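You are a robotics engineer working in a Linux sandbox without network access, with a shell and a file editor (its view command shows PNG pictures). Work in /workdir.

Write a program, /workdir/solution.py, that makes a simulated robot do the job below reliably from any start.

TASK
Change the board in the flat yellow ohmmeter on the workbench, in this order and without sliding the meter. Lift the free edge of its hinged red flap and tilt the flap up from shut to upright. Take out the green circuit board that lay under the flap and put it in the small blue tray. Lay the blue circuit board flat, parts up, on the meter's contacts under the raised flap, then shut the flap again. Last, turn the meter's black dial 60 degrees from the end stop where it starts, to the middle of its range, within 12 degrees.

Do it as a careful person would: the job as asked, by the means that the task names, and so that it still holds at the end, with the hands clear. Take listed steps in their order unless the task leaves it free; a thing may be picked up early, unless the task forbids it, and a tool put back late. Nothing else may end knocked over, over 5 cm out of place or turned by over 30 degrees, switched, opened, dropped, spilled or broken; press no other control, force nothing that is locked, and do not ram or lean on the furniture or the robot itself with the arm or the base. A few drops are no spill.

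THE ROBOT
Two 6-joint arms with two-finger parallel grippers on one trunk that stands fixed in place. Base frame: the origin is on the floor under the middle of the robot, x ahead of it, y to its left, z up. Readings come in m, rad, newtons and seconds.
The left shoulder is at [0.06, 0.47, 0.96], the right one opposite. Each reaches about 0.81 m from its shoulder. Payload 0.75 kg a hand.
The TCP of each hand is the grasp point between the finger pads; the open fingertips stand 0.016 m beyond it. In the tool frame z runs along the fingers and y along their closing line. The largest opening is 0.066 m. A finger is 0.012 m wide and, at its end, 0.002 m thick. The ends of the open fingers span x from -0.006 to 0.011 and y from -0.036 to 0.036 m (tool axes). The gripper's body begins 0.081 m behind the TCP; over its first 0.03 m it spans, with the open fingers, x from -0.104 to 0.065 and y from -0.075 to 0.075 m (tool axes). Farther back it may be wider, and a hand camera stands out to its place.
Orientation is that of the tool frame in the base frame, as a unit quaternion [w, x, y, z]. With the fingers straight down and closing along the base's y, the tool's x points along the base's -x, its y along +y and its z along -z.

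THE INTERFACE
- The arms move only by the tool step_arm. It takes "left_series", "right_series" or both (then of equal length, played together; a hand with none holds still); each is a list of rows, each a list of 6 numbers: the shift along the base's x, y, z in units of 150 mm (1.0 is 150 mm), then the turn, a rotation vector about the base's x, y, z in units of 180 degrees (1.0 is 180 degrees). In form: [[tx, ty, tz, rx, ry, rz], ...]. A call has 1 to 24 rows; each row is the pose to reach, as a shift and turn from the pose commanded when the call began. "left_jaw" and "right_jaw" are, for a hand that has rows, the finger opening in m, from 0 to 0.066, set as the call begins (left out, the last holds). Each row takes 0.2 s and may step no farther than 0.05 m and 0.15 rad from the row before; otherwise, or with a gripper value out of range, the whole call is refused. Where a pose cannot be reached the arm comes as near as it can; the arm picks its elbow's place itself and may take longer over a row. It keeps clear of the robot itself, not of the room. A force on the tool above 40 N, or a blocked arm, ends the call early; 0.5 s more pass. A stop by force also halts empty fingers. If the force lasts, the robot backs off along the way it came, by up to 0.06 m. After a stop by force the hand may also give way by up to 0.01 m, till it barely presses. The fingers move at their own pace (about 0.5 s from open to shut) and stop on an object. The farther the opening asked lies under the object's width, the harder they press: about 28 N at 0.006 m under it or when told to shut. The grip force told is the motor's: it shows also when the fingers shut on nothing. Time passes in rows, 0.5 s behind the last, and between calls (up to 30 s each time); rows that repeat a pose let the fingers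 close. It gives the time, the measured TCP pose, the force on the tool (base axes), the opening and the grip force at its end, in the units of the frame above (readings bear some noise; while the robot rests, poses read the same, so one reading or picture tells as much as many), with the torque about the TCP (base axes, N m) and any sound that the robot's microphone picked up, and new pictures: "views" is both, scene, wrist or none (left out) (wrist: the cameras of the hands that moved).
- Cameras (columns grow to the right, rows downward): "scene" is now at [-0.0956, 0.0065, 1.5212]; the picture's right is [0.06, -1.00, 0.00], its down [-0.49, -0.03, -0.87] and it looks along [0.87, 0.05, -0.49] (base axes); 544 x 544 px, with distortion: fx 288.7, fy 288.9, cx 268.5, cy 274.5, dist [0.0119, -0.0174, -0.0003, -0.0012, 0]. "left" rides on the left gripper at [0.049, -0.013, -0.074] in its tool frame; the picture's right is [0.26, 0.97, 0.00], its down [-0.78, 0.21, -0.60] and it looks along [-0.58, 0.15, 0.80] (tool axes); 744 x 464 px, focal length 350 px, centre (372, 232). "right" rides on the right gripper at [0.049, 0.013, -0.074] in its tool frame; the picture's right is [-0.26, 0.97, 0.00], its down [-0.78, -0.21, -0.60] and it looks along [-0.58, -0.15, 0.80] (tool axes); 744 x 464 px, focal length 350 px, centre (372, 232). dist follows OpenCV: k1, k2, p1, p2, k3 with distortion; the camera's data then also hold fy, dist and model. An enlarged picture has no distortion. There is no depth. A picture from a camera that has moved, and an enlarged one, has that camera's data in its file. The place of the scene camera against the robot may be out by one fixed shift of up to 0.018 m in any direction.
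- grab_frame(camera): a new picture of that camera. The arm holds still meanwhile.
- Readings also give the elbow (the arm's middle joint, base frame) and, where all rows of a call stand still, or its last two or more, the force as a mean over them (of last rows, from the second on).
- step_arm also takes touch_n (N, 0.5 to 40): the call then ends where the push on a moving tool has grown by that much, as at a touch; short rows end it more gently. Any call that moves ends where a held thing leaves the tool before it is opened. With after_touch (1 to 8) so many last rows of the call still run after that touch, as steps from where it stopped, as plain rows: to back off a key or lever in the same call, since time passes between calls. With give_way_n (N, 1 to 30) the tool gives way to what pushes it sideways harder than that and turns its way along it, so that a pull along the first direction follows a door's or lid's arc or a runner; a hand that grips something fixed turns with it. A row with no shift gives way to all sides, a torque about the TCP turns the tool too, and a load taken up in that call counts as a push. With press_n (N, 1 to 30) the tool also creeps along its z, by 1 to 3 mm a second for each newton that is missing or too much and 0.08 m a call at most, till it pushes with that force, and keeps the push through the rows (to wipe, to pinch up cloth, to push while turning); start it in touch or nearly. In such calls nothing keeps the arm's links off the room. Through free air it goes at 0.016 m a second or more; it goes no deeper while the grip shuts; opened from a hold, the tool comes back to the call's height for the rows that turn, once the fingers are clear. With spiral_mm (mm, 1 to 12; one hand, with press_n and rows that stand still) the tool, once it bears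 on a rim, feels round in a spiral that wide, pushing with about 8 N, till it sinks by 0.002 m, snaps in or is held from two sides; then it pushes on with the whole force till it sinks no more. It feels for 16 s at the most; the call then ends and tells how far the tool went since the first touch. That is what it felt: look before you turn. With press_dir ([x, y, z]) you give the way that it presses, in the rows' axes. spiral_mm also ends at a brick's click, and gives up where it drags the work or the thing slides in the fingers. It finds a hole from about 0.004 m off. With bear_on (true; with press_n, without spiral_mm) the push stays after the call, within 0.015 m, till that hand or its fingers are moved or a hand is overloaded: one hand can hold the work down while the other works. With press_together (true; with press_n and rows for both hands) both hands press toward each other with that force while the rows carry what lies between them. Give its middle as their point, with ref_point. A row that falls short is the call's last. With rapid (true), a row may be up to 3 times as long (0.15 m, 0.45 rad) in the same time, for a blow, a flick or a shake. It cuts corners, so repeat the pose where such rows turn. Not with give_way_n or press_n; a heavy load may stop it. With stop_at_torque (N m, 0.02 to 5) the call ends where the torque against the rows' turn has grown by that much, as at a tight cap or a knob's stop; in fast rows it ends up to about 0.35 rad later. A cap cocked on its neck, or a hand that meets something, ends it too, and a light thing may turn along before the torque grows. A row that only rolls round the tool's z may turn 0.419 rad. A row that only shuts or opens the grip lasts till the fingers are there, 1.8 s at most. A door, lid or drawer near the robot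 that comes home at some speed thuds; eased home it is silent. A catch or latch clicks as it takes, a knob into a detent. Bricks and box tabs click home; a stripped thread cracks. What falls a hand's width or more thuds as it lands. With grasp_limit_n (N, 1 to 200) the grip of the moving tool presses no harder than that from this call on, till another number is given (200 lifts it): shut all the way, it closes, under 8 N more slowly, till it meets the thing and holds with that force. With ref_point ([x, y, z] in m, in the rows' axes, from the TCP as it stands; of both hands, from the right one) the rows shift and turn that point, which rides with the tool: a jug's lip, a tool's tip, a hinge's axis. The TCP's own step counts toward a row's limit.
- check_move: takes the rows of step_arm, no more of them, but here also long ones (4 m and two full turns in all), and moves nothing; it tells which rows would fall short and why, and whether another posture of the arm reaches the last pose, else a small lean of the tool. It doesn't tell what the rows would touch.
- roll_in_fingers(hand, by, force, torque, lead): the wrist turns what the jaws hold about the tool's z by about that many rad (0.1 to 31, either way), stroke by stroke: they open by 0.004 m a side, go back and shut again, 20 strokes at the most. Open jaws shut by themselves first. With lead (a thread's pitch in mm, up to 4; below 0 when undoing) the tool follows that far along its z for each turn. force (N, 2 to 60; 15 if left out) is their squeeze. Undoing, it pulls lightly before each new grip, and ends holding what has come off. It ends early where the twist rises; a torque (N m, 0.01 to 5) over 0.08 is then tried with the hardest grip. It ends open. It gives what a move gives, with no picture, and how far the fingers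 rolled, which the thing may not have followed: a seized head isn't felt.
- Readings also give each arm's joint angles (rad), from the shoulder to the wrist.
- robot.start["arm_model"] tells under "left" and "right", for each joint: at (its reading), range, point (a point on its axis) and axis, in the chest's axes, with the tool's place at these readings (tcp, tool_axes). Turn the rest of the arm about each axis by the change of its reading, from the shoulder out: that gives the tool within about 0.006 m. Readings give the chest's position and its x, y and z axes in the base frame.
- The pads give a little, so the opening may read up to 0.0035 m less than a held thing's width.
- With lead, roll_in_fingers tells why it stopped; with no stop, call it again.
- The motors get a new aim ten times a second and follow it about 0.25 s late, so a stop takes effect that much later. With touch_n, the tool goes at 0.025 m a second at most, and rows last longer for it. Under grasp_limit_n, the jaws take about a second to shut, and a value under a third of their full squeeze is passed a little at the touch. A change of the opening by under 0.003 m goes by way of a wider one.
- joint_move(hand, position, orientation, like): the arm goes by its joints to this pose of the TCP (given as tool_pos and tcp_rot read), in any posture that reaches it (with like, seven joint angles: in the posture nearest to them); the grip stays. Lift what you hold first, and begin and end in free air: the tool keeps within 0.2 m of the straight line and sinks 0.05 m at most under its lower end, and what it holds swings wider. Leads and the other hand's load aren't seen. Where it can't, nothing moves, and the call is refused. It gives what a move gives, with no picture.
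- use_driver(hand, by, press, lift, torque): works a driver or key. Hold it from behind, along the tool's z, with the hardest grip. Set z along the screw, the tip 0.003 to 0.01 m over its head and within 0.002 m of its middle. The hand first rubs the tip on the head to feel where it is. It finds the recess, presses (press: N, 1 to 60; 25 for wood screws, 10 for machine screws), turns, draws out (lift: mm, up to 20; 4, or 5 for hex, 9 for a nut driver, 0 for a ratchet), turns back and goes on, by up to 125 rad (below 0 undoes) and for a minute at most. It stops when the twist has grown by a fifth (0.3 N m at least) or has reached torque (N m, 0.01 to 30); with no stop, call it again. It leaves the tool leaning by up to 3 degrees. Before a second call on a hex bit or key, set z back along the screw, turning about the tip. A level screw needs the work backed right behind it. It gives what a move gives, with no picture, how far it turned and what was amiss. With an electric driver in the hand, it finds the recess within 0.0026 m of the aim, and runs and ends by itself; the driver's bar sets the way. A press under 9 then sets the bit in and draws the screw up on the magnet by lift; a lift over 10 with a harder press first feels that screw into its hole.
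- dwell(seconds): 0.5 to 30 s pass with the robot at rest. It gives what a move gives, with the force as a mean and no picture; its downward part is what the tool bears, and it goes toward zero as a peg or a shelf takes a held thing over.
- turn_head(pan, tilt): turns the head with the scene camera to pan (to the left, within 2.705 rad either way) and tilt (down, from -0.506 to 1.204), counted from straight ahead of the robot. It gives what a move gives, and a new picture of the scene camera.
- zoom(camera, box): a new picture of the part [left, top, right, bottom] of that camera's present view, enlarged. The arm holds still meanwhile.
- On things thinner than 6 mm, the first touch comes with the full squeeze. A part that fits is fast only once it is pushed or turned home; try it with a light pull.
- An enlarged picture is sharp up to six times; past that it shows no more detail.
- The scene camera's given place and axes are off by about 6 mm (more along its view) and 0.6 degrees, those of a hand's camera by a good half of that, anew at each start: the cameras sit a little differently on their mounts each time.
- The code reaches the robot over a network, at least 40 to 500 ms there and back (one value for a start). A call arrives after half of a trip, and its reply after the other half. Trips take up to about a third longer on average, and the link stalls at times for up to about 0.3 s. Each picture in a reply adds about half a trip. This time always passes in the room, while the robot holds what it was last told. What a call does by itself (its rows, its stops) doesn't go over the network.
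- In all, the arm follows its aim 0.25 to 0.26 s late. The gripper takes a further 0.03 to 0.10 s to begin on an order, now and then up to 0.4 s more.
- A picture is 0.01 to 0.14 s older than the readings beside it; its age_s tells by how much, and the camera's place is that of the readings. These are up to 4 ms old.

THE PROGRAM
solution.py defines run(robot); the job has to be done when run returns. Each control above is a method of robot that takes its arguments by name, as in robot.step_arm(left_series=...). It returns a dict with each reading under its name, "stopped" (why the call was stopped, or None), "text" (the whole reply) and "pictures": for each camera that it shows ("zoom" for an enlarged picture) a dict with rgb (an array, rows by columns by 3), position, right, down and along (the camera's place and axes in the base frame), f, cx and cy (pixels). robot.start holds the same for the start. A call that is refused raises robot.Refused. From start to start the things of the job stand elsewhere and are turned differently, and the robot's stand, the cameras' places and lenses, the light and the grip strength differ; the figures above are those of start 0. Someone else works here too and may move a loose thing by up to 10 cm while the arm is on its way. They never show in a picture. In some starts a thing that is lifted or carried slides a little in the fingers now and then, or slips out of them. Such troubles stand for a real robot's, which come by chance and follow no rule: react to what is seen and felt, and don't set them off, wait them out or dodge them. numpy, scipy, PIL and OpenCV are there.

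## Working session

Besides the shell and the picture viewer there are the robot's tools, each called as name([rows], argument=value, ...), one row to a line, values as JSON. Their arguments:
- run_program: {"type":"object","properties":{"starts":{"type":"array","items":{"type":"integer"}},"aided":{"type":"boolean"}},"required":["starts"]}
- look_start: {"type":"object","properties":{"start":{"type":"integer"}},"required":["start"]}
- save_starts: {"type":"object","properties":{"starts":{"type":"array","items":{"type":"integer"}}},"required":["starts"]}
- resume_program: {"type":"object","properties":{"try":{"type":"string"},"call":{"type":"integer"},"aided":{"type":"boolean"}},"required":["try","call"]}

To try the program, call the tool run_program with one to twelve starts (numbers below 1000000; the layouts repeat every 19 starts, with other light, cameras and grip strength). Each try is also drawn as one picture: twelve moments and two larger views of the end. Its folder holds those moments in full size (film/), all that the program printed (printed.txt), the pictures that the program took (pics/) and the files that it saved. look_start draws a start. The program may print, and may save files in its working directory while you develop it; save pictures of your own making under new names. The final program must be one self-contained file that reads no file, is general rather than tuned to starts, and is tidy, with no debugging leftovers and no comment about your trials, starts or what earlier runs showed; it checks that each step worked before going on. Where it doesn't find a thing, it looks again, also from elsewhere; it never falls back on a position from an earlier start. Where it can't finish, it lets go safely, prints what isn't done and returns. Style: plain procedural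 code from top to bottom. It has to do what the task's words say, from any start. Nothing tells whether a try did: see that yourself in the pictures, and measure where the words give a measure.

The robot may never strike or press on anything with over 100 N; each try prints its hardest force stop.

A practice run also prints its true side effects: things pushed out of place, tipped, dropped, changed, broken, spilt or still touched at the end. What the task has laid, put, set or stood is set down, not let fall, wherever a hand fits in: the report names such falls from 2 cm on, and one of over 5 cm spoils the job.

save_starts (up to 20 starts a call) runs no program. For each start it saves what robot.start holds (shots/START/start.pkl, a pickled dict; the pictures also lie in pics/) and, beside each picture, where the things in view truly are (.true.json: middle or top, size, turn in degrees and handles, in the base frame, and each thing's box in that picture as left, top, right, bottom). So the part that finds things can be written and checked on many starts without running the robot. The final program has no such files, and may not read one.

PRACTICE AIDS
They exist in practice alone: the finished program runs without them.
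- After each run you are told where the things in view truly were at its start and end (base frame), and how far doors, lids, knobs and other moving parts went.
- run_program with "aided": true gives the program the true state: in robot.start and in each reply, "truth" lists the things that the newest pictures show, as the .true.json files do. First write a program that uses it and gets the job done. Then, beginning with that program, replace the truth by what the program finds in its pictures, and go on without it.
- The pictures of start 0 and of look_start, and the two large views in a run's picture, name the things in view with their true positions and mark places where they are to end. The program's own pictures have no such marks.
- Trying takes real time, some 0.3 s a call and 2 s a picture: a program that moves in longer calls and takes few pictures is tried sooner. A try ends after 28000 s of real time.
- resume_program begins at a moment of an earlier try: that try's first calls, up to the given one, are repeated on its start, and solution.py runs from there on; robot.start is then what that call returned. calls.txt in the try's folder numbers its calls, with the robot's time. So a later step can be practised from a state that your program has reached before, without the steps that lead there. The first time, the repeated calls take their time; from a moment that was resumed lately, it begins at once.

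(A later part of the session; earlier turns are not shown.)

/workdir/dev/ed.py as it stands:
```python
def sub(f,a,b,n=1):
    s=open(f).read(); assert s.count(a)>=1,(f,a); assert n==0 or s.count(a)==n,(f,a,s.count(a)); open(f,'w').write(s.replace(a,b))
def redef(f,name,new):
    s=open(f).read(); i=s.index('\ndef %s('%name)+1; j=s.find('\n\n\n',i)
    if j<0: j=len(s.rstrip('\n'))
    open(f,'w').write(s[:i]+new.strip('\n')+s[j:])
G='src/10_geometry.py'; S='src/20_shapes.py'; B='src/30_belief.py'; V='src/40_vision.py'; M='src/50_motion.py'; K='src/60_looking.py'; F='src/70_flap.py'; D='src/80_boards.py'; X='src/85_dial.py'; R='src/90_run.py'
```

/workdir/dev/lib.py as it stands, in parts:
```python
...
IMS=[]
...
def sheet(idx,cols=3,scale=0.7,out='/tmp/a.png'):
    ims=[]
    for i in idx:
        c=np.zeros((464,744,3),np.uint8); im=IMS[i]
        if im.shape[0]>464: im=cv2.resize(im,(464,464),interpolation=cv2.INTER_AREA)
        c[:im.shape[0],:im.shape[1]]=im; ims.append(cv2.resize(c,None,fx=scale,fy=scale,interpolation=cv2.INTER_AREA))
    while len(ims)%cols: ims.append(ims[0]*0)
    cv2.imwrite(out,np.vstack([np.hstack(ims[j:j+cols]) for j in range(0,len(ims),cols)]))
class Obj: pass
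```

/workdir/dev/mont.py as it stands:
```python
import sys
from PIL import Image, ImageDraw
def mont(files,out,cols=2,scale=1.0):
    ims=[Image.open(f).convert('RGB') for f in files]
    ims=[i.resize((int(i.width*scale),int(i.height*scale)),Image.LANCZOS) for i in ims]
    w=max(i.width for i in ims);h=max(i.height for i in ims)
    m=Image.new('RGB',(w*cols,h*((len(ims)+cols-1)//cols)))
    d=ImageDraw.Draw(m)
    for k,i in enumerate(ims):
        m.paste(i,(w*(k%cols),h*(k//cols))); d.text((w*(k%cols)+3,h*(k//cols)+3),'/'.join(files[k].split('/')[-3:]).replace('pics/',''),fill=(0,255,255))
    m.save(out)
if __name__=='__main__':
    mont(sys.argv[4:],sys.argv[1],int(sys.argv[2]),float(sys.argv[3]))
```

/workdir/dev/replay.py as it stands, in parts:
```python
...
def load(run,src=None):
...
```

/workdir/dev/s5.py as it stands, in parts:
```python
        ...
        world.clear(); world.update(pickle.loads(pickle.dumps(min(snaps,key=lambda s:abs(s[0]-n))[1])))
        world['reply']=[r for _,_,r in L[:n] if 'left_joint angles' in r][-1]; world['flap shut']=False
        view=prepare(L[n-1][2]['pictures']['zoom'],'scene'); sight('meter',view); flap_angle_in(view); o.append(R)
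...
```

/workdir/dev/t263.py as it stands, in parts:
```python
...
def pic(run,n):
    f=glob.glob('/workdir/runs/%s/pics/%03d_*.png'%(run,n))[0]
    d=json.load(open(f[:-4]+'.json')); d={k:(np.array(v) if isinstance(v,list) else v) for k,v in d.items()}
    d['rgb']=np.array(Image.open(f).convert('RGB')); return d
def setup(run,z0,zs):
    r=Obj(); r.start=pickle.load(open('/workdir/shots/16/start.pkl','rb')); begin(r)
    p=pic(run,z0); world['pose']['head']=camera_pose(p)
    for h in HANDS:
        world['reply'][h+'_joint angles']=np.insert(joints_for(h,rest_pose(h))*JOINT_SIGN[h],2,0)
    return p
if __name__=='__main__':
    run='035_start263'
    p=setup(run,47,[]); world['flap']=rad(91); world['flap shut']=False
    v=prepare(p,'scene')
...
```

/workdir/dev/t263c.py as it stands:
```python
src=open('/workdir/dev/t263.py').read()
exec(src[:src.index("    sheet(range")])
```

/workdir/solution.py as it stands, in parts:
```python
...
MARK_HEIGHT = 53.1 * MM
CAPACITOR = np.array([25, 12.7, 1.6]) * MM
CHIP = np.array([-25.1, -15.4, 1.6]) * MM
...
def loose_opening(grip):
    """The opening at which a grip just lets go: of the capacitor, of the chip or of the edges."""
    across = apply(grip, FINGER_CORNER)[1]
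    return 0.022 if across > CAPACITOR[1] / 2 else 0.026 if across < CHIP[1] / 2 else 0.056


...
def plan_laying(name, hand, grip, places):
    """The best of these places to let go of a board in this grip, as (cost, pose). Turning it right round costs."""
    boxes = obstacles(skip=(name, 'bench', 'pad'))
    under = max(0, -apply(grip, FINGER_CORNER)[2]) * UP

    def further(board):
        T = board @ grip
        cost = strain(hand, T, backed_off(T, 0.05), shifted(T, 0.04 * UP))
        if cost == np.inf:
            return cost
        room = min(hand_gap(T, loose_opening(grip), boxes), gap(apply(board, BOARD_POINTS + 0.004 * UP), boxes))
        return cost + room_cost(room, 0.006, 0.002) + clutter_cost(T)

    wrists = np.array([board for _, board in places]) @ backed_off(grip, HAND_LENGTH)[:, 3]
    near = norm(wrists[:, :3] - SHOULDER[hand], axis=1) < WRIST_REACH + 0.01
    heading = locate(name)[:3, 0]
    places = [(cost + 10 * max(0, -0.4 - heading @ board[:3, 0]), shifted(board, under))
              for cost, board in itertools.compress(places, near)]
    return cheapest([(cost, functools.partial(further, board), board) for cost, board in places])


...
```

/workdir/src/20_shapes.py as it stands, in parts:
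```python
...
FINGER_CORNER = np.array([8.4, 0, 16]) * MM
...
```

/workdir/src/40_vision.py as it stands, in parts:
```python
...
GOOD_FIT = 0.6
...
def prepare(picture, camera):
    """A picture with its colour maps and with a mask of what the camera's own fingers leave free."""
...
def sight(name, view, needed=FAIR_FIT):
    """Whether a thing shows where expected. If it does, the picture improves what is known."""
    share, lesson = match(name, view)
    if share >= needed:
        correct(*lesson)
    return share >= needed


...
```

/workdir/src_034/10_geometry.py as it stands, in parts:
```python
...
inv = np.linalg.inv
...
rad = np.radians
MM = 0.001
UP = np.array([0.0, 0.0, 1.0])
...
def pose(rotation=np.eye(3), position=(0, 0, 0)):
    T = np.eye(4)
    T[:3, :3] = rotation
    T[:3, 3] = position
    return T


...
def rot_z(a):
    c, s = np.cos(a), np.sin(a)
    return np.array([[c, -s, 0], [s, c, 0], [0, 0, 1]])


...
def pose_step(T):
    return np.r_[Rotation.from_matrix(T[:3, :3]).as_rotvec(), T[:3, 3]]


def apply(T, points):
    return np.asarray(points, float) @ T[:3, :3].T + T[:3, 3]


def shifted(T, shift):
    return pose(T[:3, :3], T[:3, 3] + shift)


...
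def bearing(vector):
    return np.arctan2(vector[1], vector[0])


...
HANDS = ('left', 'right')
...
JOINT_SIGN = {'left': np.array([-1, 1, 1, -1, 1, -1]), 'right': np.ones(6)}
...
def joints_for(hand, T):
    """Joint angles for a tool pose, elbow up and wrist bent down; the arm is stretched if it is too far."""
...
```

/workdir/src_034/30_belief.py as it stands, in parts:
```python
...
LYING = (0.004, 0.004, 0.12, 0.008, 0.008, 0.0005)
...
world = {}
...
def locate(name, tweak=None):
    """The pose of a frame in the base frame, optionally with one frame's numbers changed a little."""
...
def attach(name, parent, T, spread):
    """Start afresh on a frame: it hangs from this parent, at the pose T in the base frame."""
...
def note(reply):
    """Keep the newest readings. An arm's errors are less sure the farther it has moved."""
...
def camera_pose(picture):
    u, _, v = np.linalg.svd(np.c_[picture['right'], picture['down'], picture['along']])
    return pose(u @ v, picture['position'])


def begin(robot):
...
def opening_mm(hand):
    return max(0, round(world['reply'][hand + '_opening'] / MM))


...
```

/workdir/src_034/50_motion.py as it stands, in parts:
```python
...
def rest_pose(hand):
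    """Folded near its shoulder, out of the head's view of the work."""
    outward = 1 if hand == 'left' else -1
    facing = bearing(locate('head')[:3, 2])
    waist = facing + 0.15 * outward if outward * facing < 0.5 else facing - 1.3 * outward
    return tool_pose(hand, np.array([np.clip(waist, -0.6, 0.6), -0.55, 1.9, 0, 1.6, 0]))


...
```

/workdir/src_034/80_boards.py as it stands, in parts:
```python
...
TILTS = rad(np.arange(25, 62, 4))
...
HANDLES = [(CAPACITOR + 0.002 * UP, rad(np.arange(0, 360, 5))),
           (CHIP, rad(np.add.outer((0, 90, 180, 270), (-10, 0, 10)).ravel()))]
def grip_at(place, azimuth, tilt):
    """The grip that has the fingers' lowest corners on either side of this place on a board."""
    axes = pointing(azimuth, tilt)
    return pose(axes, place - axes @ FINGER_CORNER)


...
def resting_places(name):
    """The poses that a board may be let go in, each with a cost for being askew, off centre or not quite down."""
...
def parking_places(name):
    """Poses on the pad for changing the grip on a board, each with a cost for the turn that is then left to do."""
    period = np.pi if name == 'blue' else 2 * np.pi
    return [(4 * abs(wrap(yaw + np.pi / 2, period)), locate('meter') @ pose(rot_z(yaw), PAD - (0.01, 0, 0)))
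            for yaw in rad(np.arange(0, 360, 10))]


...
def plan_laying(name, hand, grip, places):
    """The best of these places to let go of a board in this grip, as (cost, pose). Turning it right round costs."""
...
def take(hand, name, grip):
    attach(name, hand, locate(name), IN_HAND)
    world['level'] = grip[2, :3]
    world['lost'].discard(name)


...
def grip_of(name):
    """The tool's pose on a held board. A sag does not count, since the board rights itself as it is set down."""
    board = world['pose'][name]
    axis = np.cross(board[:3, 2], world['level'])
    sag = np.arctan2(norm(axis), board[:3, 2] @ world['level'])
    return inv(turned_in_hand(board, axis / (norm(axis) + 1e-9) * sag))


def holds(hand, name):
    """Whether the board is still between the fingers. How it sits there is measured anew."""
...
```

run_program(starts=[274,275,276,277,278,279,280,281,282,283,284,285])

```text
start 274: the program ran to its end; ended at 289 s after 126 calls; force stops 0; side effects: none; picture: runs/037_start274/film.png
truly, at the start (base frame, m): ohmmeter clamp middle [0.637, -0.16, 0.871], turned to -0.0 degrees (shut 0.0, open 100.0); circuit board middle [0.645, -0.16, 0.84], turned 90.0 degrees; parts tray middle [0.614, 0.212, 0.812], turned 24.0 degrees; circuit board middle [0.592, -0.279, 0.806], turned 173.0 degrees; ohmmeter range dial middle [0.623, -0.065, 0.846], turned to -0.0 degrees (shut 0.0, open 120.0); ohmmeter middle [0.645, -0.11, 0.833], turned -90.0 degrees; battery middle [0.628, -0.33, 0.807], turned -180.0 degrees
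truly, at the end (base frame, m): ohmmeter clamp middle [0.637, -0.161, 0.871], turned to -0.0 degrees (shut 0.0, open 100.0); circuit board middle [0.617, 0.204, 0.81], turned 115.0 degrees; parts tray middle [0.613, 0.212, 0.812], turned 24.0 degrees; circuit board middle [0.644, -0.16, 0.84], turned 90.0 degrees; ohmmeter range dial middle [0.622, -0.066, 0.846], turned to 61.0 degrees (shut 0.0, open 120.0)
truly, parts that move: ohmmeter clamp turns from 0 (shut) to 100 (open) degrees: -0 at the start, -0 to 93.1 on the way, -0 at the end; ohmmeter range dial turns from 0 (shut) to 120 (open) degrees: -0 at the start, -0 to 61 on the way, 61 at the end; pillar drill chuck guard turns from 0 (shut) to 120 (open) degrees: 0 at the start, 0 to 0 on the way, 0 at the end; pillar drill chuck turns from 0 (shut) to 360 (open) degrees: 0 at the start, 0 to 0 on the way, 0 at the end; pillar drill quill slides from 0 (shut) to 60 (open) mm: -0 at the start, -0 to -0 on the way, -0 at the end; pillar drill feed lever turns from 0 (shut) to 90 (open) degrees: -0 at the start, -0 to -0 on the way, -0 at the end; soldering station temperature dial turns from 0 (shut) to 180 (open) degrees: 0 at the start, 0 to 0 on the way, 0 at the end; workshop bench third drawer slides from 0 (shut) to 330 (open) mm: 0 at the start, 0 to 0 on the way, 0 at the end
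The board is changed and the dial is set.

start 275: the program ran to its end; ended at 383 s after 130 calls; force stops 0; side effects: none; picture: runs/037_start275/film.png
truly, at the start (base frame, m): ohmmeter clamp middle [0.6, -0.142, 0.871], turned to -0.0 degrees (shut 0.0, open 100.0); circuit board middle [0.608, -0.142, 0.84], turned 90.0 degrees; parts tray middle [0.6, 0.095, 0.812], turned -171.0 degrees; circuit board middle [0.61, -0.243, 0.806], turned 118.0 degrees; ohmmeter range dial middle [0.586, -0.047, 0.846], turned to -0.0 degrees (shut 0.0, open 120.0); battery middle [0.59, -0.312, 0.807], turned 180.0 degrees; ohmmeter middle [0.608, -0.092, 0.833], turned -90.0 degrees; hand brush middle [0.615, -0.63, 0.839], turned 93.0 degrees
truly, at the end (base frame, m): ohmmeter clamp middle [0.6, -0.142, 0.871], turned to -0.0 degrees (shut 0.0, open 100.0); circuit board middle [0.6, 0.084, 0.81], turned 99.0 degrees; parts tray middle [0.6, 0.095, 0.812], turned -171.0 degrees; circuit board middle [0.609, -0.143, 0.84], turned 89.0 degrees; ohmmeter range dial middle [0.586, -0.047, 0.846], turned to 59.3 degrees (shut 0.0, open 120.0); hand brush middle [0.615, -0.63, 0.839], turned 93.0 degrees
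truly, parts that move: ohmmeter clamp turns from 0 (shut) to 100 (open) degrees: -0 at the start, -0 to 93.1 on the way, -0 at the end; ohmmeter range dial turns from 0 (shut) to 120 (open) degrees: -0 at the start, -0 to 59.3 on the way, 59.3 at the end; pillar drill chuck guard turns from 0 (shut) to 120 (open) degrees: 0 at the start, 0 to 0 on the way, 0 at the end; pillar drill chuck turns from 0 (shut) to 360 (open) degrees: 0 at the start, 0 to 0 on the way, 0 at the end; pillar drill quill slides from 0 (shut) to 60 (open) mm: -0 at the start, -0 to -0 on the way, -0 at the end; pillar drill feed lever turns from 0 (shut) to 90 (open) degrees: -0 at the start, -0 to -0 on the way, -0 at the end; workshop bench third drawer slides from 0 (shut) to 330 (open) mm: 0 at the start, 0 to 0 on the way, 0 at the end; soldering station temperature dial turns from 0 (shut) to 180 (open) degrees: 0 at the start, 0 to 0 on the way, 0 at the end
The board is changed and the dial is set.

start 276: the program ran to its end; ended at 272 s after 110 calls; force stops 0; side effects: none; picture: runs/037_start276/film.png
truly, at the start (base frame, m): ohmmeter clamp middle [0.6, -0.105, 0.871], turned to -0.0 degrees (shut 0.0, open 100.0); circuit board middle [0.608, -0.105, 0.84], turned 90.0 degrees; parts tray middle [0.641, 0.141, 0.812], turned -93.0 degrees; circuit board middle [0.664, -0.273, 0.806], turned 104.0 degrees; ohmmeter range dial middle [0.586, -0.01, 0.846], turned to -0.0 degrees (shut 0.0, open 120.0); battery middle [0.59, -0.275, 0.807], turned -180.0 degrees; ohmmeter middle [0.608, -0.055, 0.833], turned -90.0 degrees
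truly, at the end (base frame, m): ohmmeter clamp middle [0.6, -0.105, 0.871], turned to -0.0 degrees (shut 0.0, open 100.0); circuit board middle [0.651, 0.141, 0.81], turned 177.0 degrees; parts tray middle [0.641, 0.141, 0.812], turned -93.0 degrees; circuit board middle [0.606, -0.106, 0.84], turned 89.0 degrees; ohmmeter contacts top [0.608, -0.105, 0.834], turned -90.0 degrees; ohmmeter range dial middle [0.586, -0.01, 0.846], turned to 60.1 degrees (shut 0.0, open 120.0)
truly, parts that move: ohmmeter clamp turns from 0 (shut) to 100 (open) degrees: -0 at the start, -0 to 92.5 on the way, -0 at the end; ohmmeter range dial turns from 0 (shut) to 120 (open) degrees: -0 at the start, -0 to 60.1 on the way, 60.1 at the end; pillar drill chuck guard turns from 0 (shut) to 120 (open) degrees: 0 at the start, 0 to 0 on the way, 0 at the end; pillar drill chuck turns from 0 (shut) to 360 (open) degrees: 0 at the start, 0 to 0 on the way, 0 at the end; pillar drill quill slides from 0 (shut) to 60 (open) mm: -0 at the start, -0 to -0 on the way, -0 at the end; pillar drill feed lever turns from 0 (shut) to 90 (open) degrees: -0 at the start, -0 to -0 on the way, -0 at the end; pillar drill switch turns from 0 (shut) to 50 (open) degrees: -0 at the start, -0 to -0 on the way, -0 at the end; workshop bench third drawer slides from 0 (shut) to 330 (open) mm: 0 at the start, 0 to 0 on the way, 0 at the end
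The board is changed and the dial is set.

start 277: the program ran to its end; ended at 358 s after 136 calls; force stops 0; side effects: none; picture: runs/037_start277/film.png
truly, at the start (base frame, m): ohmmeter clamp middle [0.6, -0.105, 0.871], turned to -0.0 degrees (shut 0.0, open 100.0); circuit board middle [0.608, -0.105, 0.84], turned 90.0 degrees; parts tray middle [0.604, 0.2, 0.812], turned 59.0 degrees; circuit board middle [0.675, -0.249, 0.806], turned 108.0 degrees; ohmmeter range dial middle [0.586, -0.01, 0.846], turned to -0.0 degrees (shut 0.0, open 120.0); hand brush middle [0.615, -0.68, 0.839], turned 93.0 degrees; ohmmeter middle [0.608, -0.055, 0.833], turned -90.0 degrees
truly, at the end (base frame, m): ohmmeter clamp middle [0.6, -0.105, 0.871], turned to -0.0 degrees (shut 0.0, open 100.0); circuit board middle [0.607, 0.197, 0.81], turned 149.0 degrees; parts tray middle [0.603, 0.2, 0.812], turned 59.0 degrees; circuit board middle [0.606, -0.103, 0.84], turned 90.0 degrees; ohmmeter contacts top [0.608, -0.105, 0.834], turned -90.0 degrees; ohmmeter range dial middle [0.586, -0.01, 0.846], turned to 61.6 degrees (shut 0.0, open 120.0); hand brush middle [0.615, -0.68, 0.839], turned 93.0 degrees
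truly, parts that move: ohmmeter clamp turns from 0 (shut) to 100 (open) degrees: -0 at the start, -0 to 92.7 on the way, -0 at the end; ohmmeter range dial turns from 0 (shut) to 120 (open) degrees: -0 at the start, -0 to 61.6 on the way, 61.6 at the end; pillar drill chuck guard turns from 0 (shut) to 120 (open) degrees: 0 at the start, 0 to 0 on the way, 0 at the end; pillar drill chuck turns from 0 (shut) to 360 (open) degrees: 0 at the start, 0 to 0 on the way, 0 at the end; pillar drill quill slides from 0 (shut) to 60 (open) mm: -0 at the start, -0 to -0 on the way, -0 at the end; pillar drill feed lever turns from 0 (shut) to 90 (open) degrees: -0 at the start, -0 to -0 on the way, -0 at the end; soldering station temperature dial turns from 0 (shut) to 180 (open) degrees: 0 at the start, 0 to 0 on the way, 0 at the end; workshop bench third drawer slides from 0 (shut) to 330 (open) mm: 0 at the start, 0 to 0 on the way, 0 at the end
Trouble: the blue board has no way on.
The board is changed and the dial is set.

start 278: the program ran to its end; ended at 395 s after 138 calls; force stops 0; side effects: none; picture: runs/037_start278/film.png
truly, at the start (base frame, m): ohmmeter clamp middle [0.627, -0.16, 0.871], turned to -0.0 degrees (shut 0.0, open 100.0); circuit board middle [0.635, -0.16, 0.84], turned 90.0 degrees; parts tray middle [0.612, 0.22, 0.812], turned -177.0 degrees; circuit board middle [0.696, -0.276, 0.806], turned 103.0 degrees; ohmmeter range dial middle [0.613, -0.065, 0.846], turned to -0.0 degrees (shut 0.0, open 120.0); battery middle [0.617, -0.33, 0.807], turned 180.0 degrees; ohmmeter middle [0.635, -0.11, 0.833], turned -90.0 degrees
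truly, at the end (base frame, m): ohmmeter clamp middle [0.626, -0.16, 0.871], turned to -0.0 degrees (shut 0.0, open 100.0); circuit board middle [0.608, 0.219, 0.81], turned -178.0 degrees; parts tray middle [0.612, 0.22, 0.812], turned -177.0 degrees; circuit board middle [0.637, -0.159, 0.84], turned 91.0 degrees; ohmmeter range dial middle [0.612, -0.065, 0.846], turned to 60.7 degrees (shut 0.0, open 120.0); hand brush middle [0.615, -0.68, 0.839], turned 93.0 degrees
truly, parts that move: ohmmeter clamp turns from 0 (shut) to 100 (open) degrees: -0 at the start, -0 to 91.3 on the way, -0 at the end; ohmmeter range dial turns from 0 (shut) to 120 (open) degrees: -0 at the start, -0 to 60.7 on the way, 60.7 at the end; pillar drill chuck guard turns from 0 (shut) to 120 (open) degrees: 0 at the start, 0 to 0 on the way, 0 at the end; pillar drill chuck turns from 0 (shut) to 360 (open) degrees: 0 at the start, 0 to 0 on the way, 0 at the end; pillar drill quill slides from 0 (shut) to 60 (open) mm: -0 at the start, -0 to -0 on the way, -0 at the end; pillar drill feed lever turns from 0 (shut) to 90 (open) degrees: -0 at the start, -0 to -0 on the way, -0 at the end; soldering station temperature dial turns from 0 (shut) to 180 (open) degrees: 0 at the start, 0 to 0 on the way, 0 at the end; workshop bench third drawer slides from 0 (shut) to 330 (open) mm: 0 at the start, 0 to 0 on the way, 0 at the end
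The board is changed and the dial is set.

start 279: the program ran to its end; ended at 287 s after 127 calls; force stops 0; side effects: none; picture: runs/037_start279/film.png
truly, at the start (base frame, m): ohmmeter clamp middle [0.631, -0.16, 0.871], turned to -0.0 degrees (shut 0.0, open 100.0); circuit board middle [0.639, -0.16, 0.84], turned 90.0 degrees; parts tray middle [0.615, 0.114, 0.812], turned 173.0 degrees; circuit board middle [0.635, -0.271, 0.806], turned 1.0 degrees; ohmmeter range dial middle [0.617, -0.065, 0.846], turned to -0.0 degrees (shut 0.0, open 120.0); ohmmeter middle [0.639, -0.11, 0.833], turned -90.0 degrees; battery middle [0.621, -0.33, 0.807], turned -180.0 degrees
truly, at the end (base frame, m): ohmmeter clamp middle [0.63, -0.16, 0.871], turned to -0.0 degrees (shut 0.0, open 100.0); circuit board middle [0.619, 0.111, 0.81], turned 174.0 degrees; parts tray middle [0.615, 0.114, 0.812], turned 173.0 degrees; circuit board middle [0.636, -0.161, 0.84], turned 92.0 degrees; ohmmeter range dial middle [0.614, -0.065, 0.846], turned to 61.5 degrees (shut 0.0, open 120.0); hand brush middle [0.615, -0.68, 0.839], turned 93.0 degrees
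truly, parts that move: ohmmeter clamp turns from 0 (shut) to 100 (open) degrees: -0 at the start, -0 to 93.8 on the way, -0 at the end; ohmmeter range dial turns from 0 (shut) to 120 (open) degrees: -0 at the start, -0 to 61.5 on the way, 61.5 at the end; pillar drill chuck guard turns from 0 (shut) to 120 (open) degrees: 0 at the start, 0 to 0 on the way, 0 at the end; pillar drill chuck turns from 0 (shut) to 360 (open) degrees: 0 at the start, 0 to 0 on the way, 0 at the end; pillar drill quill slides from 0 (shut) to 60 (open) mm: -0 at the start, -0 to -0 on the way, -0 at the end; pillar drill feed lever turns from 0 (shut) to 90 (open) degrees: -0 at the start, -0 to -0 on the way, -0 at the end; soldering station temperature dial turns from 0 (shut) to 180 (open) degrees: 0 at the start, 0 to 0 on the way, 0 at the end; workshop bench third drawer slides from 0 (shut) to 330 (open) mm: 0 at the start, 0 to 0 on the way, 0 at the end
The board is changed and the dial is set.

start 280: the program ran to its end; ended at 260 s after 108 calls; force stops 0; side effects: none; picture: runs/037_start280/film.png
truly, at the start (base frame, m): ohmmeter clamp middle [0.6, -0.129, 0.871], turned to -0.0 degrees (shut 0.0, open 100.0); circuit board middle [0.608, -0.129, 0.84], turned 90.0 degrees; parts tray middle [0.596, 0.098, 0.812], turned 93.0 degrees; circuit board middle [0.652, -0.236, 0.806], turned 0.0 degrees; ohmmeter range dial middle [0.586, -0.034, 0.846], turned to -0.0 degrees (shut 0.0, open 120.0); battery middle [0.59, -0.299, 0.807], turned 180.0 degrees; ohmmeter middle [0.608, -0.079, 0.833], turned -90.0 degrees
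truly, at the end (base frame, m): ohmmeter clamp middle [0.6, -0.128, 0.871], turned to -0.0 degrees (shut 0.0, open 100.0); circuit board middle [0.605, 0.099, 0.81], turned -176.0 degrees; parts tray middle [0.596, 0.098, 0.812], turned 93.0 degrees; circuit board middle [0.606, -0.129, 0.84], turned 90.0 degrees; ohmmeter contacts top [0.608, -0.128, 0.834], turned -90.0 degrees; ohmmeter range dial middle [0.586, -0.033, 0.846], turned to 59.1 degrees (shut 0.0, open 120.0)
truly, parts that move: ohmmeter clamp turns from 0 (shut) to 100 (open) degrees: -0 at the start, -0 to 91.7 on the way, -0 at the end; ohmmeter range dial turns from 0 (shut) to 120 (open) degrees: -0 at the start, -0 to 59.1 on the way, 59.1 at the end; pillar drill chuck guard turns from 0 (shut) to 120 (open) degrees: 0 at the start, 0 to 0 on the way, 0 at the end; pillar drill chuck turns from 0 (shut) to 360 (open) degrees: 0 at the start, 0 to 0 on the way, 0 at the end; pillar drill quill slides from 0 (shut) to 60 (open) mm: -0 at the start, -0 to -0 on the way, -0 at the end; disc sander switch turns from 0 (shut) to 50 (open) degrees: -0 at the start, -0 to -0 on the way, -0 at the end; pillar drill feed lever turns from 0 (shut) to 90 (open) degrees: -0 at the start, -0 to -0 on the way, -0 at the end; workshop bench second drawer slides from 0 (shut) to 330 (open) mm: 0 at the start, 0 to 0 on the way, 0 at the end
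The board is changed and the dial is set.

start 281: the program ran to its end; ended at 286 s after 129 calls; force stops 0; side effects: none; picture: runs/037_start281/film.png
truly, at the start (base frame, m): ohmmeter clamp middle [0.6, -0.185, 0.871], turned to -0.0 degrees (shut 0.0, open 100.0); circuit board middle [0.608, -0.185, 0.84], turned 90.0 degrees; parts tray middle [0.677, 0.149, 0.812], turned -174.0 degrees; circuit board middle [0.725, -0.268, 0.806], turned -86.0 degrees; ohmmeter range dial middle [0.586, -0.09, 0.846], turned to -0.0 degrees (shut 0.0, open 120.0); ohmmeter middle [0.608, -0.135, 0.833], turned -90.0 degrees
truly, at the end (base frame, m): ohmmeter clamp middle [0.599, -0.184, 0.871], turned to -0.0 degrees (shut 0.0, open 100.0); circuit board middle [0.682, 0.147, 0.81], turned -174.0 degrees; parts tray middle [0.678, 0.146, 0.812], turned -174.0 degrees; circuit board middle [0.609, -0.188, 0.84], turned -90.0 degrees; ohmmeter range dial middle [0.585, -0.089, 0.846], turned to 61.0 degrees (shut 0.0, open 120.0)
truly, parts that move: ohmmeter clamp turns from 0 (shut) to 100 (open) degrees: -0 at the start, -0 to 90.4 on the way, -0 at the end; ohmmeter range dial turns from 0 (shut) to 120 (open) degrees: -0 at the start, -0 to 61 on the way, 61 at the end; pillar drill chuck guard turns from 0 (shut) to 120 (open) degrees: 0 at the start, 0 to 0 on the way, 0 at the end; pillar drill chuck turns from 0 (shut) to 360 (open) degrees: 0 at the start, 0 to 0 on the way, 0 at the end; pillar drill quill slides from 0 (shut) to 60 (open) mm: -0 at the start, -0 to -0 on the way, -0 at the end; pillar drill feed lever turns from 0 (shut) to 90 (open) degrees: -0 at the start, -0 to -0 on the way, -0 at the end; soldering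 station temperature dial turns from 0 (shut) to 180 (open) degrees: 0 at the start, 0 to 0 on the way, 0 at the end; workshop bench third drawer slides from 0 (shut) to 330 (open) mm: 0 at the start, 0 to 0 on the way, 0 at the end
The board is changed and the dial is set.

start 282: the program ran to its end; ended at 319 s after 108 calls; force stops 0; side effects: none; picture: runs/037_start282/film.png
truly, at the start (base frame, m): ohmmeter clamp middle [0.6, -0.143, 0.871], turned to -0.0 degrees (shut 0.0, open 100.0); circuit board middle [0.608, -0.143, 0.84], turned 90.0 degrees; parts tray middle [0.615, 0.086, 0.812], turned 20.0 degrees; circuit board middle [0.68, -0.289, 0.806], turned 170.0 degrees; ohmmeter range dial middle [0.586, -0.048, 0.846], turned to -0.0 degrees (shut 0.0, open 120.0); ohmmeter middle [0.608, -0.093, 0.833], turned -90.0 degrees; battery middle [0.59, -0.313, 0.807], turned 180.0 degrees
truly, at the end (base frame, m): ohmmeter clamp middle [0.6, -0.141, 0.871], turned to -0.0 degrees (shut 0.0, open 100.0); circuit board middle [0.614, 0.081, 0.81], turned 110.0 degrees; parts tray middle [0.615, 0.086, 0.812], turned 20.0 degrees; circuit board middle [0.606, -0.143, 0.84], turned -92.0 degrees; ohmmeter contacts top [0.608, -0.142, 0.834], turned -90.0 degrees; ohmmeter range dial middle [0.587, -0.046, 0.846], turned to 58.7 degrees (shut 0.0, open 120.0)
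truly, parts that move: ohmmeter clamp turns from 0 (shut) to 100 (open) degrees: -0 at the start, -0 to 92.2 on the way, -0 at the end; ohmmeter range dial turns from 0 (shut) to 120 (open) degrees: -0 at the start, -0 to 58.7 on the way, 58.7 at the end; pillar drill chuck guard turns from 0 (shut) to 120 (open) degrees: 0 at the start, 0 to 0 on the way, 0 at the end; pillar drill switch turns from 0 (shut) to 50 (open) degrees: -0 at the start, -0 to -0 on the way, -0 at the end; pillar drill chuck turns from 0 (shut) to 360 (open) degrees: 0 at the start, 0 to 0 on the way, 0 at the end; pillar drill quill slides from 0 (shut) to 60 (open) mm: -0 at the start, -0 to -0 on the way, -0 at the end; disc sander switch turns from 0 (shut) to 50 (open) degrees: -0 at the start, -0 to -0 on the way, -0 at the end; workshop bench second drawer slides from 0 (shut) to 330 (open) mm: 0 at the start, 0 to 0 on the way, 0 at the end
The board is changed and the dial is set.

start 283: the program ran to its end; ended at 295 s after 111 calls; force stops 0; side effects: none; picture: runs/037_start283/film.png
truly, at the start (base frame, m): ohmmeter clamp middle [0.6, -0.112, 0.871], turned to -0.0 degrees (shut 0.0, open 100.0); circuit board middle [0.608, -0.112, 0.84], turned 90.0 degrees; parts tray middle [0.659, 0.113, 0.812], turned -90.0 degrees; circuit board middle [0.691, -0.209, 0.806], turned 13.0 degrees; ohmmeter range dial middle [0.586, -0.017, 0.846], turned to -0.0 degrees (shut 0.0, open 120.0); ohmmeter middle [0.608, -0.062, 0.833], turned -90.0 degrees; battery middle [0.59, -0.281, 0.807], turned 180.0 degrees
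truly, at the end (base frame, m): ohmmeter clamp middle [0.6, -0.111, 0.871], turned to -0.0 degrees (shut 0.0, open 100.0); circuit board middle [0.666, 0.114, 0.81], turned -179.0 degrees; parts tray middle [0.659, 0.113, 0.812], turned -90.0 degrees; circuit board middle [0.606, -0.113, 0.84], turned 91.0 degrees; ohmmeter contacts top [0.608, -0.111, 0.834], turned -89.0 degrees; ohmmeter range dial middle [0.584, -0.017, 0.846], turned to 60.2 degrees (shut 0.0, open 120.0)
truly, parts that move: ohmmeter clamp turns from 0 (shut) to 100 (open) degrees: -0 at the start, -0 to 94 on the way, -0 at the end; ohmmeter range dial turns from 0 (shut) to 120 (open) degrees: -0 at the start, -0 to 60.2 on the way, 60.2 at the end; pillar drill chuck guard turns from 0 (shut) to 120 (open) degrees: 0 at the start, 0 to 0 on the way, 0 at the end; pillar drill chuck turns from 0 (shut) to 360 (open) degrees: 0 at the start, 0 to 0 on the way, 0 at the end; pillar drill quill slides from 0 (shut) to 60 (open) mm: -0 at the start, -0 to -0 on the way, -0 at the end; disc sander switch turns from 0 (shut) to 50 (open) degrees: -0 at the start, -0 to -0 on the way, -0 at the end; workshop bench second drawer slides from 0 (shut) to 330 (open) mm: 0 at the start, 0 to 0 on the way, 0 at the end; pillar drill feed lever turns from 0 (shut) to 90 (open) degrees: -0 at the start, -0 to -0 on the way, -0 at the end
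The board is changed and the dial is set.

start 284: the program ran to its end; ended at 324 s after 138 calls; force stops 0; side effects: none; picture: runs/037_start284/film.png
truly, at the start (base frame, m): ohmmeter clamp middle [0.66, -0.16, 0.871], turned to -0.0 degrees (shut 0.0, open 100.0); circuit board middle [0.668, -0.16, 0.84], turned 90.0 degrees; parts tray middle [0.685, 0.185, 0.812], turned 25.0 degrees; circuit board middle [0.642, -0.261, 0.806], turned 103.0 degrees; ohmmeter range dial middle [0.646, -0.065, 0.846], turned to -0.0 degrees (shut 0.0, open 120.0); battery middle [0.651, -0.33, 0.807], turned 180.0 degrees; ohmmeter middle [0.668, -0.11, 0.833], turned -90.0 degrees
truly, at the end (base frame, m): ohmmeter clamp middle [0.658, -0.161, 0.871], turned to -0.0 degrees (shut 0.0, open 100.0); circuit board middle [0.685, 0.18, 0.81], turned 115.0 degrees; parts tray middle [0.68, 0.182, 0.812], turned 25.0 degrees; circuit board middle [0.665, -0.16, 0.84], turned 92.0 degrees; ohmmeter range dial middle [0.642, -0.066, 0.846], turned to 61.7 degrees (shut 0.0, open 120.0); hand brush middle [0.615, -0.68, 0.839], turned 93.0 degrees
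truly, parts that move: ohmmeter clamp turns from 0 (shut) to 100 (open) degrees: -0 at the start, -0 to 91.8 on the way, -0 at the end; ohmmeter range dial turns from 0 (shut) to 120 (open) degrees: -0 at the start, -0 to 61.7 on the way, 61.7 at the end; pillar drill chuck guard turns from 0 (shut) to 120 (open) degrees: 0 at the start, 0 to 0 on the way, 0 at the end; pillar drill switch turns from 0 (shut) to 50 (open) degrees: -0 at the start, -0 to -0 on the way, -0 at the end; pillar drill chuck turns from 0 (shut) to 360 (open) degrees: 0 at the start, 0 to 0 on the way, 0 at the end; pillar drill quill slides from 0 (shut) to 60 (open) mm: -0 at the start, -0 to -0 on the way, -0 at the end; pillar drill feed lever turns from 0 (shut) to 90 (open) degrees: -0 at the start, -0 to -0 on the way, -0 at the end; soldering station temperature dial turns from 0 (shut) to 180 (open) degrees: 0 at the start, 0 to 0 on the way, 0 at the end
The board is changed and the dial is set.

start 285: the program ran to its end; ended at 256 s after 109 calls; force stops 0; side effects: none; picture: runs/037_start285/film.png
truly, at the start (base frame, m): ohmmeter clamp middle [0.6, -0.088, 0.871], turned to -0.0 degrees (shut 0.0, open 100.0); circuit board middle [0.608, -0.088, 0.84], turned 90.0 degrees; parts tray middle [0.661, 0.14, 0.812], turned -165.0 degrees; circuit board middle [0.69, -0.218, 0.806], turned 134.0 degrees; ohmmeter range dial middle [0.586, 0.007, 0.846], turned to -0.0 degrees (shut 0.0, open 120.0); ohmmeter middle [0.608, -0.038, 0.833], turned -90.0 degrees; battery middle [0.59, -0.258, 0.807], turned 180.0 degrees
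truly, at the end (base frame, m): ohmmeter clamp middle [0.6, -0.088, 0.871], turned to -0.0 degrees (shut 0.0, open 100.0); circuit board middle [0.663, 0.134, 0.81], turned 104.0 degrees; parts tray middle [0.661, 0.139, 0.812], turned -166.0 degrees; circuit board middle [0.608, -0.088, 0.84], turned 90.0 degrees; ohmmeter contacts top [0.608, -0.088, 0.834], turned -90.0 degrees; ohmmeter range dial middle [0.587, 0.007, 0.846], turned to 59.5 degrees (shut 0.0, open 120.0); hand brush middle [0.615, -0.58, 0.839], turned 93.0 degrees
truly, parts that move: ohmmeter clamp turns from 0 (shut) to 100 (open) degrees: -0 at the start, -0 to 92.6 on the way, -0 at the end; ohmmeter range dial turns from 0 (shut) to 120 (open) degrees: -0 at the start, -0 to 59.5 on the way, 59.5 at the end; pillar drill chuck guard turns from 0 (shut) to 120 (open) degrees: 0 at the start, 0 to 0 on the way, 0 at the end; pillar drill switch turns from 0 (shut) to 50 (open) degrees: -0 at the start, -0 to -0 on the way, -0 at the end; pillar drill chuck turns from 0 (shut) to 360 (open) degrees: 0 at the start, 0 to 0 on the way, 0 at the end; pillar drill quill slides from 0 (shut) to 60 (open) mm: -0 at the start, -0 to -0 on the way, -0 at the end; pillar drill feed lever turns from 0 (shut) to 90 (open) degrees: -0 at the start, -0 to -0 on the way, -0 at the end; workshop bench third drawer slides from 0 (shut) to 330 (open) mm: 0 at the start, 0 to 0 on the way, 0 at the end
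The board is changed and the dial is set.
```

```bash
cd /workdir/runs/037_start277/pics && ls | grep png | tr '\n' ' '; awk '{t=$2; if (t-p>9) print $1, p, t, $4; p=t}' ../calls.txt; grep joint_move ../calls.txt; python3 /workdir/dev/mont.py /tmp/m.png 4 0.5 $(ls | grep png | awk '$1>"080" && $1<"135"' | head -20)
```

```text
000_left.png 000_right.png 000_scene.png 001_scene.png 004_scene.png 005_zoom.png 006_scene.png 007_zoom.png 010_scene.png 011_zoom.png 012_zoom.png 013_scene.png 014_zoom.png 017_left.png 021_right.png 023_zoom.png 026_right.png 028_right.png 038_zoom.png 042_right.png 044_right.png 052_right.png 055_right.png 058_right.png 059_left.png 061_left.png 067_left.png 070_left.png 072_left.png 078_left.png 082_right.png 084_right.png 089_right.png 090_right.png 092_zoom.png 095_right.png 096_right.png 097_zoom.png 103_right.png 104_zoom.png 110_right.png 112_right.png 117_right.png 120_right.png 121_right.png 127_right.png 128_zoom.png 132_right.png 134_right.png 142_zoom.png 144_zoom.png 147_left.png 149_left.png 159_zoom.png 160_zoom.png 161_zoom.png 162_zoom.png 163_zoom.png 164_zoom.png 32 59.5 78.3 step_arm
43 93.2 104.0 step_arm
72 162.5 193.4 step_arm
73 193.4 223.6 zoom
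2 3.8 s joint_move
3 5.6 s joint_move
```

View /tmp/m.png

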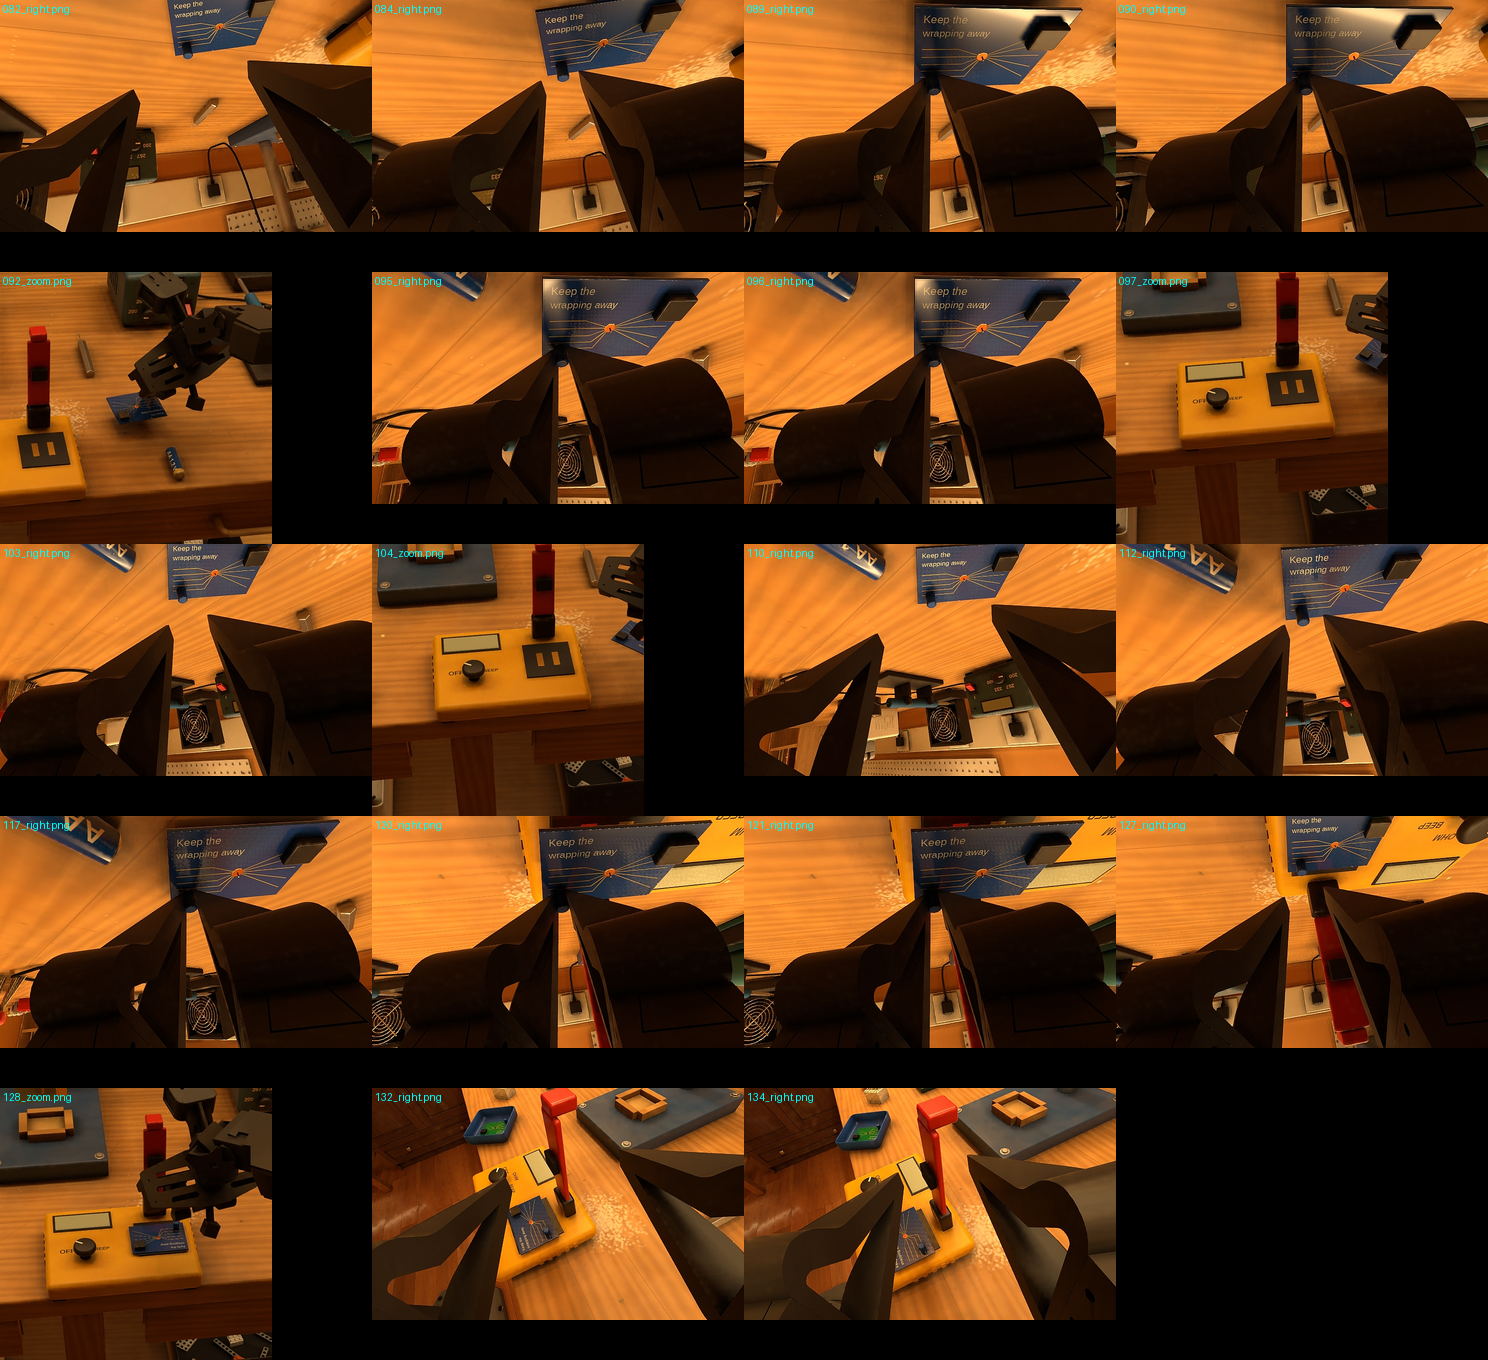

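```bash
cd /workdir && cat > dev/t277.py <<'E'
src=open('/workdir/dev/t263.py').read()
exec(src[:src.index("if __name__")])
import copy
run='037_start277'
def put(hand,n,opening):
    p=pic(run,n); T=camera_pose(p)@inv(MOUNT[hand])
    q=joints_for(hand,T); r=dict(world['reply']); r[hand+'_joint angles']=np.insert(q*JOINT_SIGN[hand],2,0); r[hand+'_opening']=opening
    note(r); return p
r=Obj(); r.start=pickle.load(open('/workdir/shots/277/start.pkl','rb')); begin(r)
MOUNT={h:world['pose'][h+' camera'].copy() for h in HANDS}
world['pose']['head']=camera_pose(pic(run,92))
world['reply']=dict(world['reply']); world['reply']['left_joint angles']=np.insert(joints_for('left',rest_pose('left'))*JOINT_SIGN['left'],2,0)
world['flap']=rad(92); world['flap shut']=False
attach('meter','bench',pose(rot_z(0),(0.608,-0.055,0.8)),LYING)
attach('tray','bench',pose(rot_z(rad(59)),(0.604,0.2,0.8)),LYING)
attach('blue','bench',pose(rot_z(rad(108)),(0.675,-0.249,0.8)),LYING)
def hv(n,o):
    p=put('right',n,o)
    if o>0.06: sight('right',prepare(p,'right'),GOOD_FIT)
    return prepare(p,'right')
for n,o in ((21,.066),(26,.066),(42,.066),(82,.066)):
    v=hv(n,o)
    if n<80: sight('meter',v)
for yaw in (108,-72,18,-162):
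    attach('blue','bench',pose(rot_z(rad(yaw)),(0.675,-0.249,0.8)),LYING)
    if sight('blue',v,0.6): print('yaw',yaw); break
v=hv(84,.022); sight('blue',v)
board=locate('blue')
put('right',89,.0065)
T=locate('right'); g=inv(board)@shifted(T,-0.011*UP); print('corner',apply(g,FINGER_CORNER)*1000)
az=bearing(g[:3,2]); tilt=np.arccos(-g[2,2]); grip=grip_at(HANDLES[0][0],az,tilt); print(np.degrees([az,tilt]))
attach('blue','bench',T@inv(grip),LYING); take('right','blue',grip)
for n in (89,90):
    hand_view=lambda hand: prepare(pic(run,n),hand)
    scene_view=lambda place=None: prepare(pic(run,92),'scene')
    print(holds('right','blue'))
    g=grip_of('blue'); print('corner',apply(g,FINGER_CORNER)*1000,'closing',g[:3,1]*100,'sag',pose_step(g@world['pose']['blue'])*1000)
    print(plan_laying('blue','right',g,resting_places('blue'))[0],plan_laying('blue','right',g,parking_places('blue'))[0])
sheet(range(len(IMS))[-4:],2,0.8)
E
echo
```

```text
(no output)
```

save_starts(starts=[277])

```text
shots/277: start.pkl, pics/000_scene.true.json, pics/000_right.true.json, pics/000_left.true.json
```

```bash
cd /workdir && python3 dev/t277.py
```

```text
  right  right camera  share 0.84 surprise 1.6 [-1.2  0.7  1.1  1.   3.2  3.4]
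  meter  right camera  share 0.62 surprise 1.4 [-13.3 -49.1  36.2   3.9   5.5   7.3]
  right  right camera  share 0.90 surprise 0.3 [-0.   0.4  0.8 -0.   0.   0.1]
  meter  right camera  share 0.46 surprise 0.9 [-11.8  14.4 -12.   -1.1  -4.2  -5.5]
  right  right camera  share 0.54 surprise 0.2 [-0.2  0.   0.3  0.   0.   0. ]
  meter  right camera  share 0.60 surprise 0.5 [-2.5  2.3 -7.8  0.6 -0.9 -1.5]
  right  right camera  share 0.84 surprise 0.1 [-0.1  0.1  0.4  0.   0.   0. ]
  blue   right camera  share 0.70 surprise 1.3 [ 9.9  4.6  5.2  1.2  5.2 -3. ]
  blue   right camera  share 0.79 surprise 1.3 [-10.4  -3.4   2.4  -1.2  -5.4  -2.9]
yaw -72
  blue   right camera  share 0.73 surprise 1.7 [-11.6   4.3   3.1  -0.6   0.6  -0.6]
corner [24.7 14.   3.7]
[99.1 34.2]
  meter  right camera  share 0.00 surprise 0.0 [0. 0. 0. 0. 0. 0.]
  blue   right camera  share 0.51 surprise 3.5 [ 117.3  -25.5 -160.3   -2.1    2.     3.2]
  blue   right camera  share 0.62 surprise 2.8 [ -38.1   24.  -155.8   -2.     4.3    1.1]
True
corner [25.2 12.4  3.5] closing [-95.2 -30.7  -0. ] sag [93.1 63.9  0.  -0.5  0.7  0.5]
0.038549256104512784 0.038549256104531665
  meter  right camera  share 0.00 surprise 0.0 [0. 0. 0. 0. 0. 0.]
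  blue   right camera  share 0.63 surprise 0.3 [  2.6 -11.7   0.3   0.1   0.1  -0.2]
True
corner [25.2 12.3  3.4] closing [-95.2 -30.7  -0. ] sag [95.6 52.3 -0.  -0.4  0.7  0.2]
0.05705799573524405 0.05705799573522109
```

```bash
cd /workdir && cat >> dev/t277.py <<'E'
g0=grip_of('blue')
for dz in (-8,-5,-4,-3,-2,0,3):
    g=shifted(g0,dz*MM*UP)
    print(dz,'corner z %.1f'%(apply(g,FINGER_CORNER)[2]*1000),'%.2f %.2f'%(plan_laying('blue','right',g,resting_places('blue'))[0],plan_laying('blue','right',g,parking_places('blue'))[0]))
for az in (0,np.pi):
  for h in HANDS:
    print('edge',h,['%.1f'%plan_laying('blue',h,grip_at((-0.016*np.cos(az),0,-0.0035),az,t),resting_places('blue'))[0] for t in TILTS])
E
python3 dev/t277.py | tail -11
```

```text
-8 corner z -4.6 inf inf
-5 corner z -1.6 inf inf
-4 corner z -0.6 inf inf
-3 corner z 0.4 2.37 2.37
-2 corner z 1.4 1.22 1.22
0 corner z 3.4 0.06 0.06
3 corner z 6.4 0.00 0.00
edge left ['inf', 'inf', 'inf', 'inf', 'inf', 'inf', 'inf', 'inf', 'inf', 'inf']
edge right ['inf', 'inf', 'inf', 'inf', 'inf', 'inf', 'inf', 'inf', 'inf', 'inf']
edge left ['inf', 'inf', 'inf', 'inf', 'inf', 'inf', 'inf', 'inf', 'inf', 'inf']
edge right ['inf', 'inf', 'inf', 'inf', 'inf', 'inf', 'inf', 'inf', 'inf', 'inf']
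```

```bash
cd /workdir && python3 - <<'E'
exec(open('dev/ed.py').read())
sub(D,"""    under = max(0, -apply(grip, FINGER_CORNER)[2]) * UP
""","""    least_tip_height = 0.0 if loose_opening(grip) > 0.05 else BOARD_THICKNESS
    under = max(0, least_tip_height - apply(grip, FINGER_CORNER)[2]) * UP
""")
sub(S,"""CAPACITOR = np.array""","""BOARD_THICKNESS = 1.6 * MM
CAPACITOR = np.array""")
E
python3 dev/t277.py | tail -11 | head -7; python3 dev/final.py && cp solution.py dev/final_038.py && diff dev/final_037.py solution.py
```

```text
-8 corner z -4.6 1.08 1.08
-5 corner z -1.6 1.08 1.08
-4 corner z -0.6 1.08 1.08
-3 corner z 0.4 1.08 1.08
-2 corner z 1.4 1.08 1.08
0 corner z 3.4 0.06 0.06
3 corner z 6.4 0.00 0.00
unused top-level: [] dups: []
glide undefined {'stride', 'opening', 'free'}
1775 lines; longest 120 ; odd blanks 0
132a133
> BOARD_THICKNESS = 1.6 * MM
1389c1390,1391
<     under = max(0, -apply(grip, FINGER_CORNER)[2]) * UP
---
>     least_tip_height = 0.0 if loose_opening(grip) > 0.05 else BOARD_THICKNESS
>     under = max(0, least_tip_height - apply(grip, FINGER_CORNER)[2]) * UP
```

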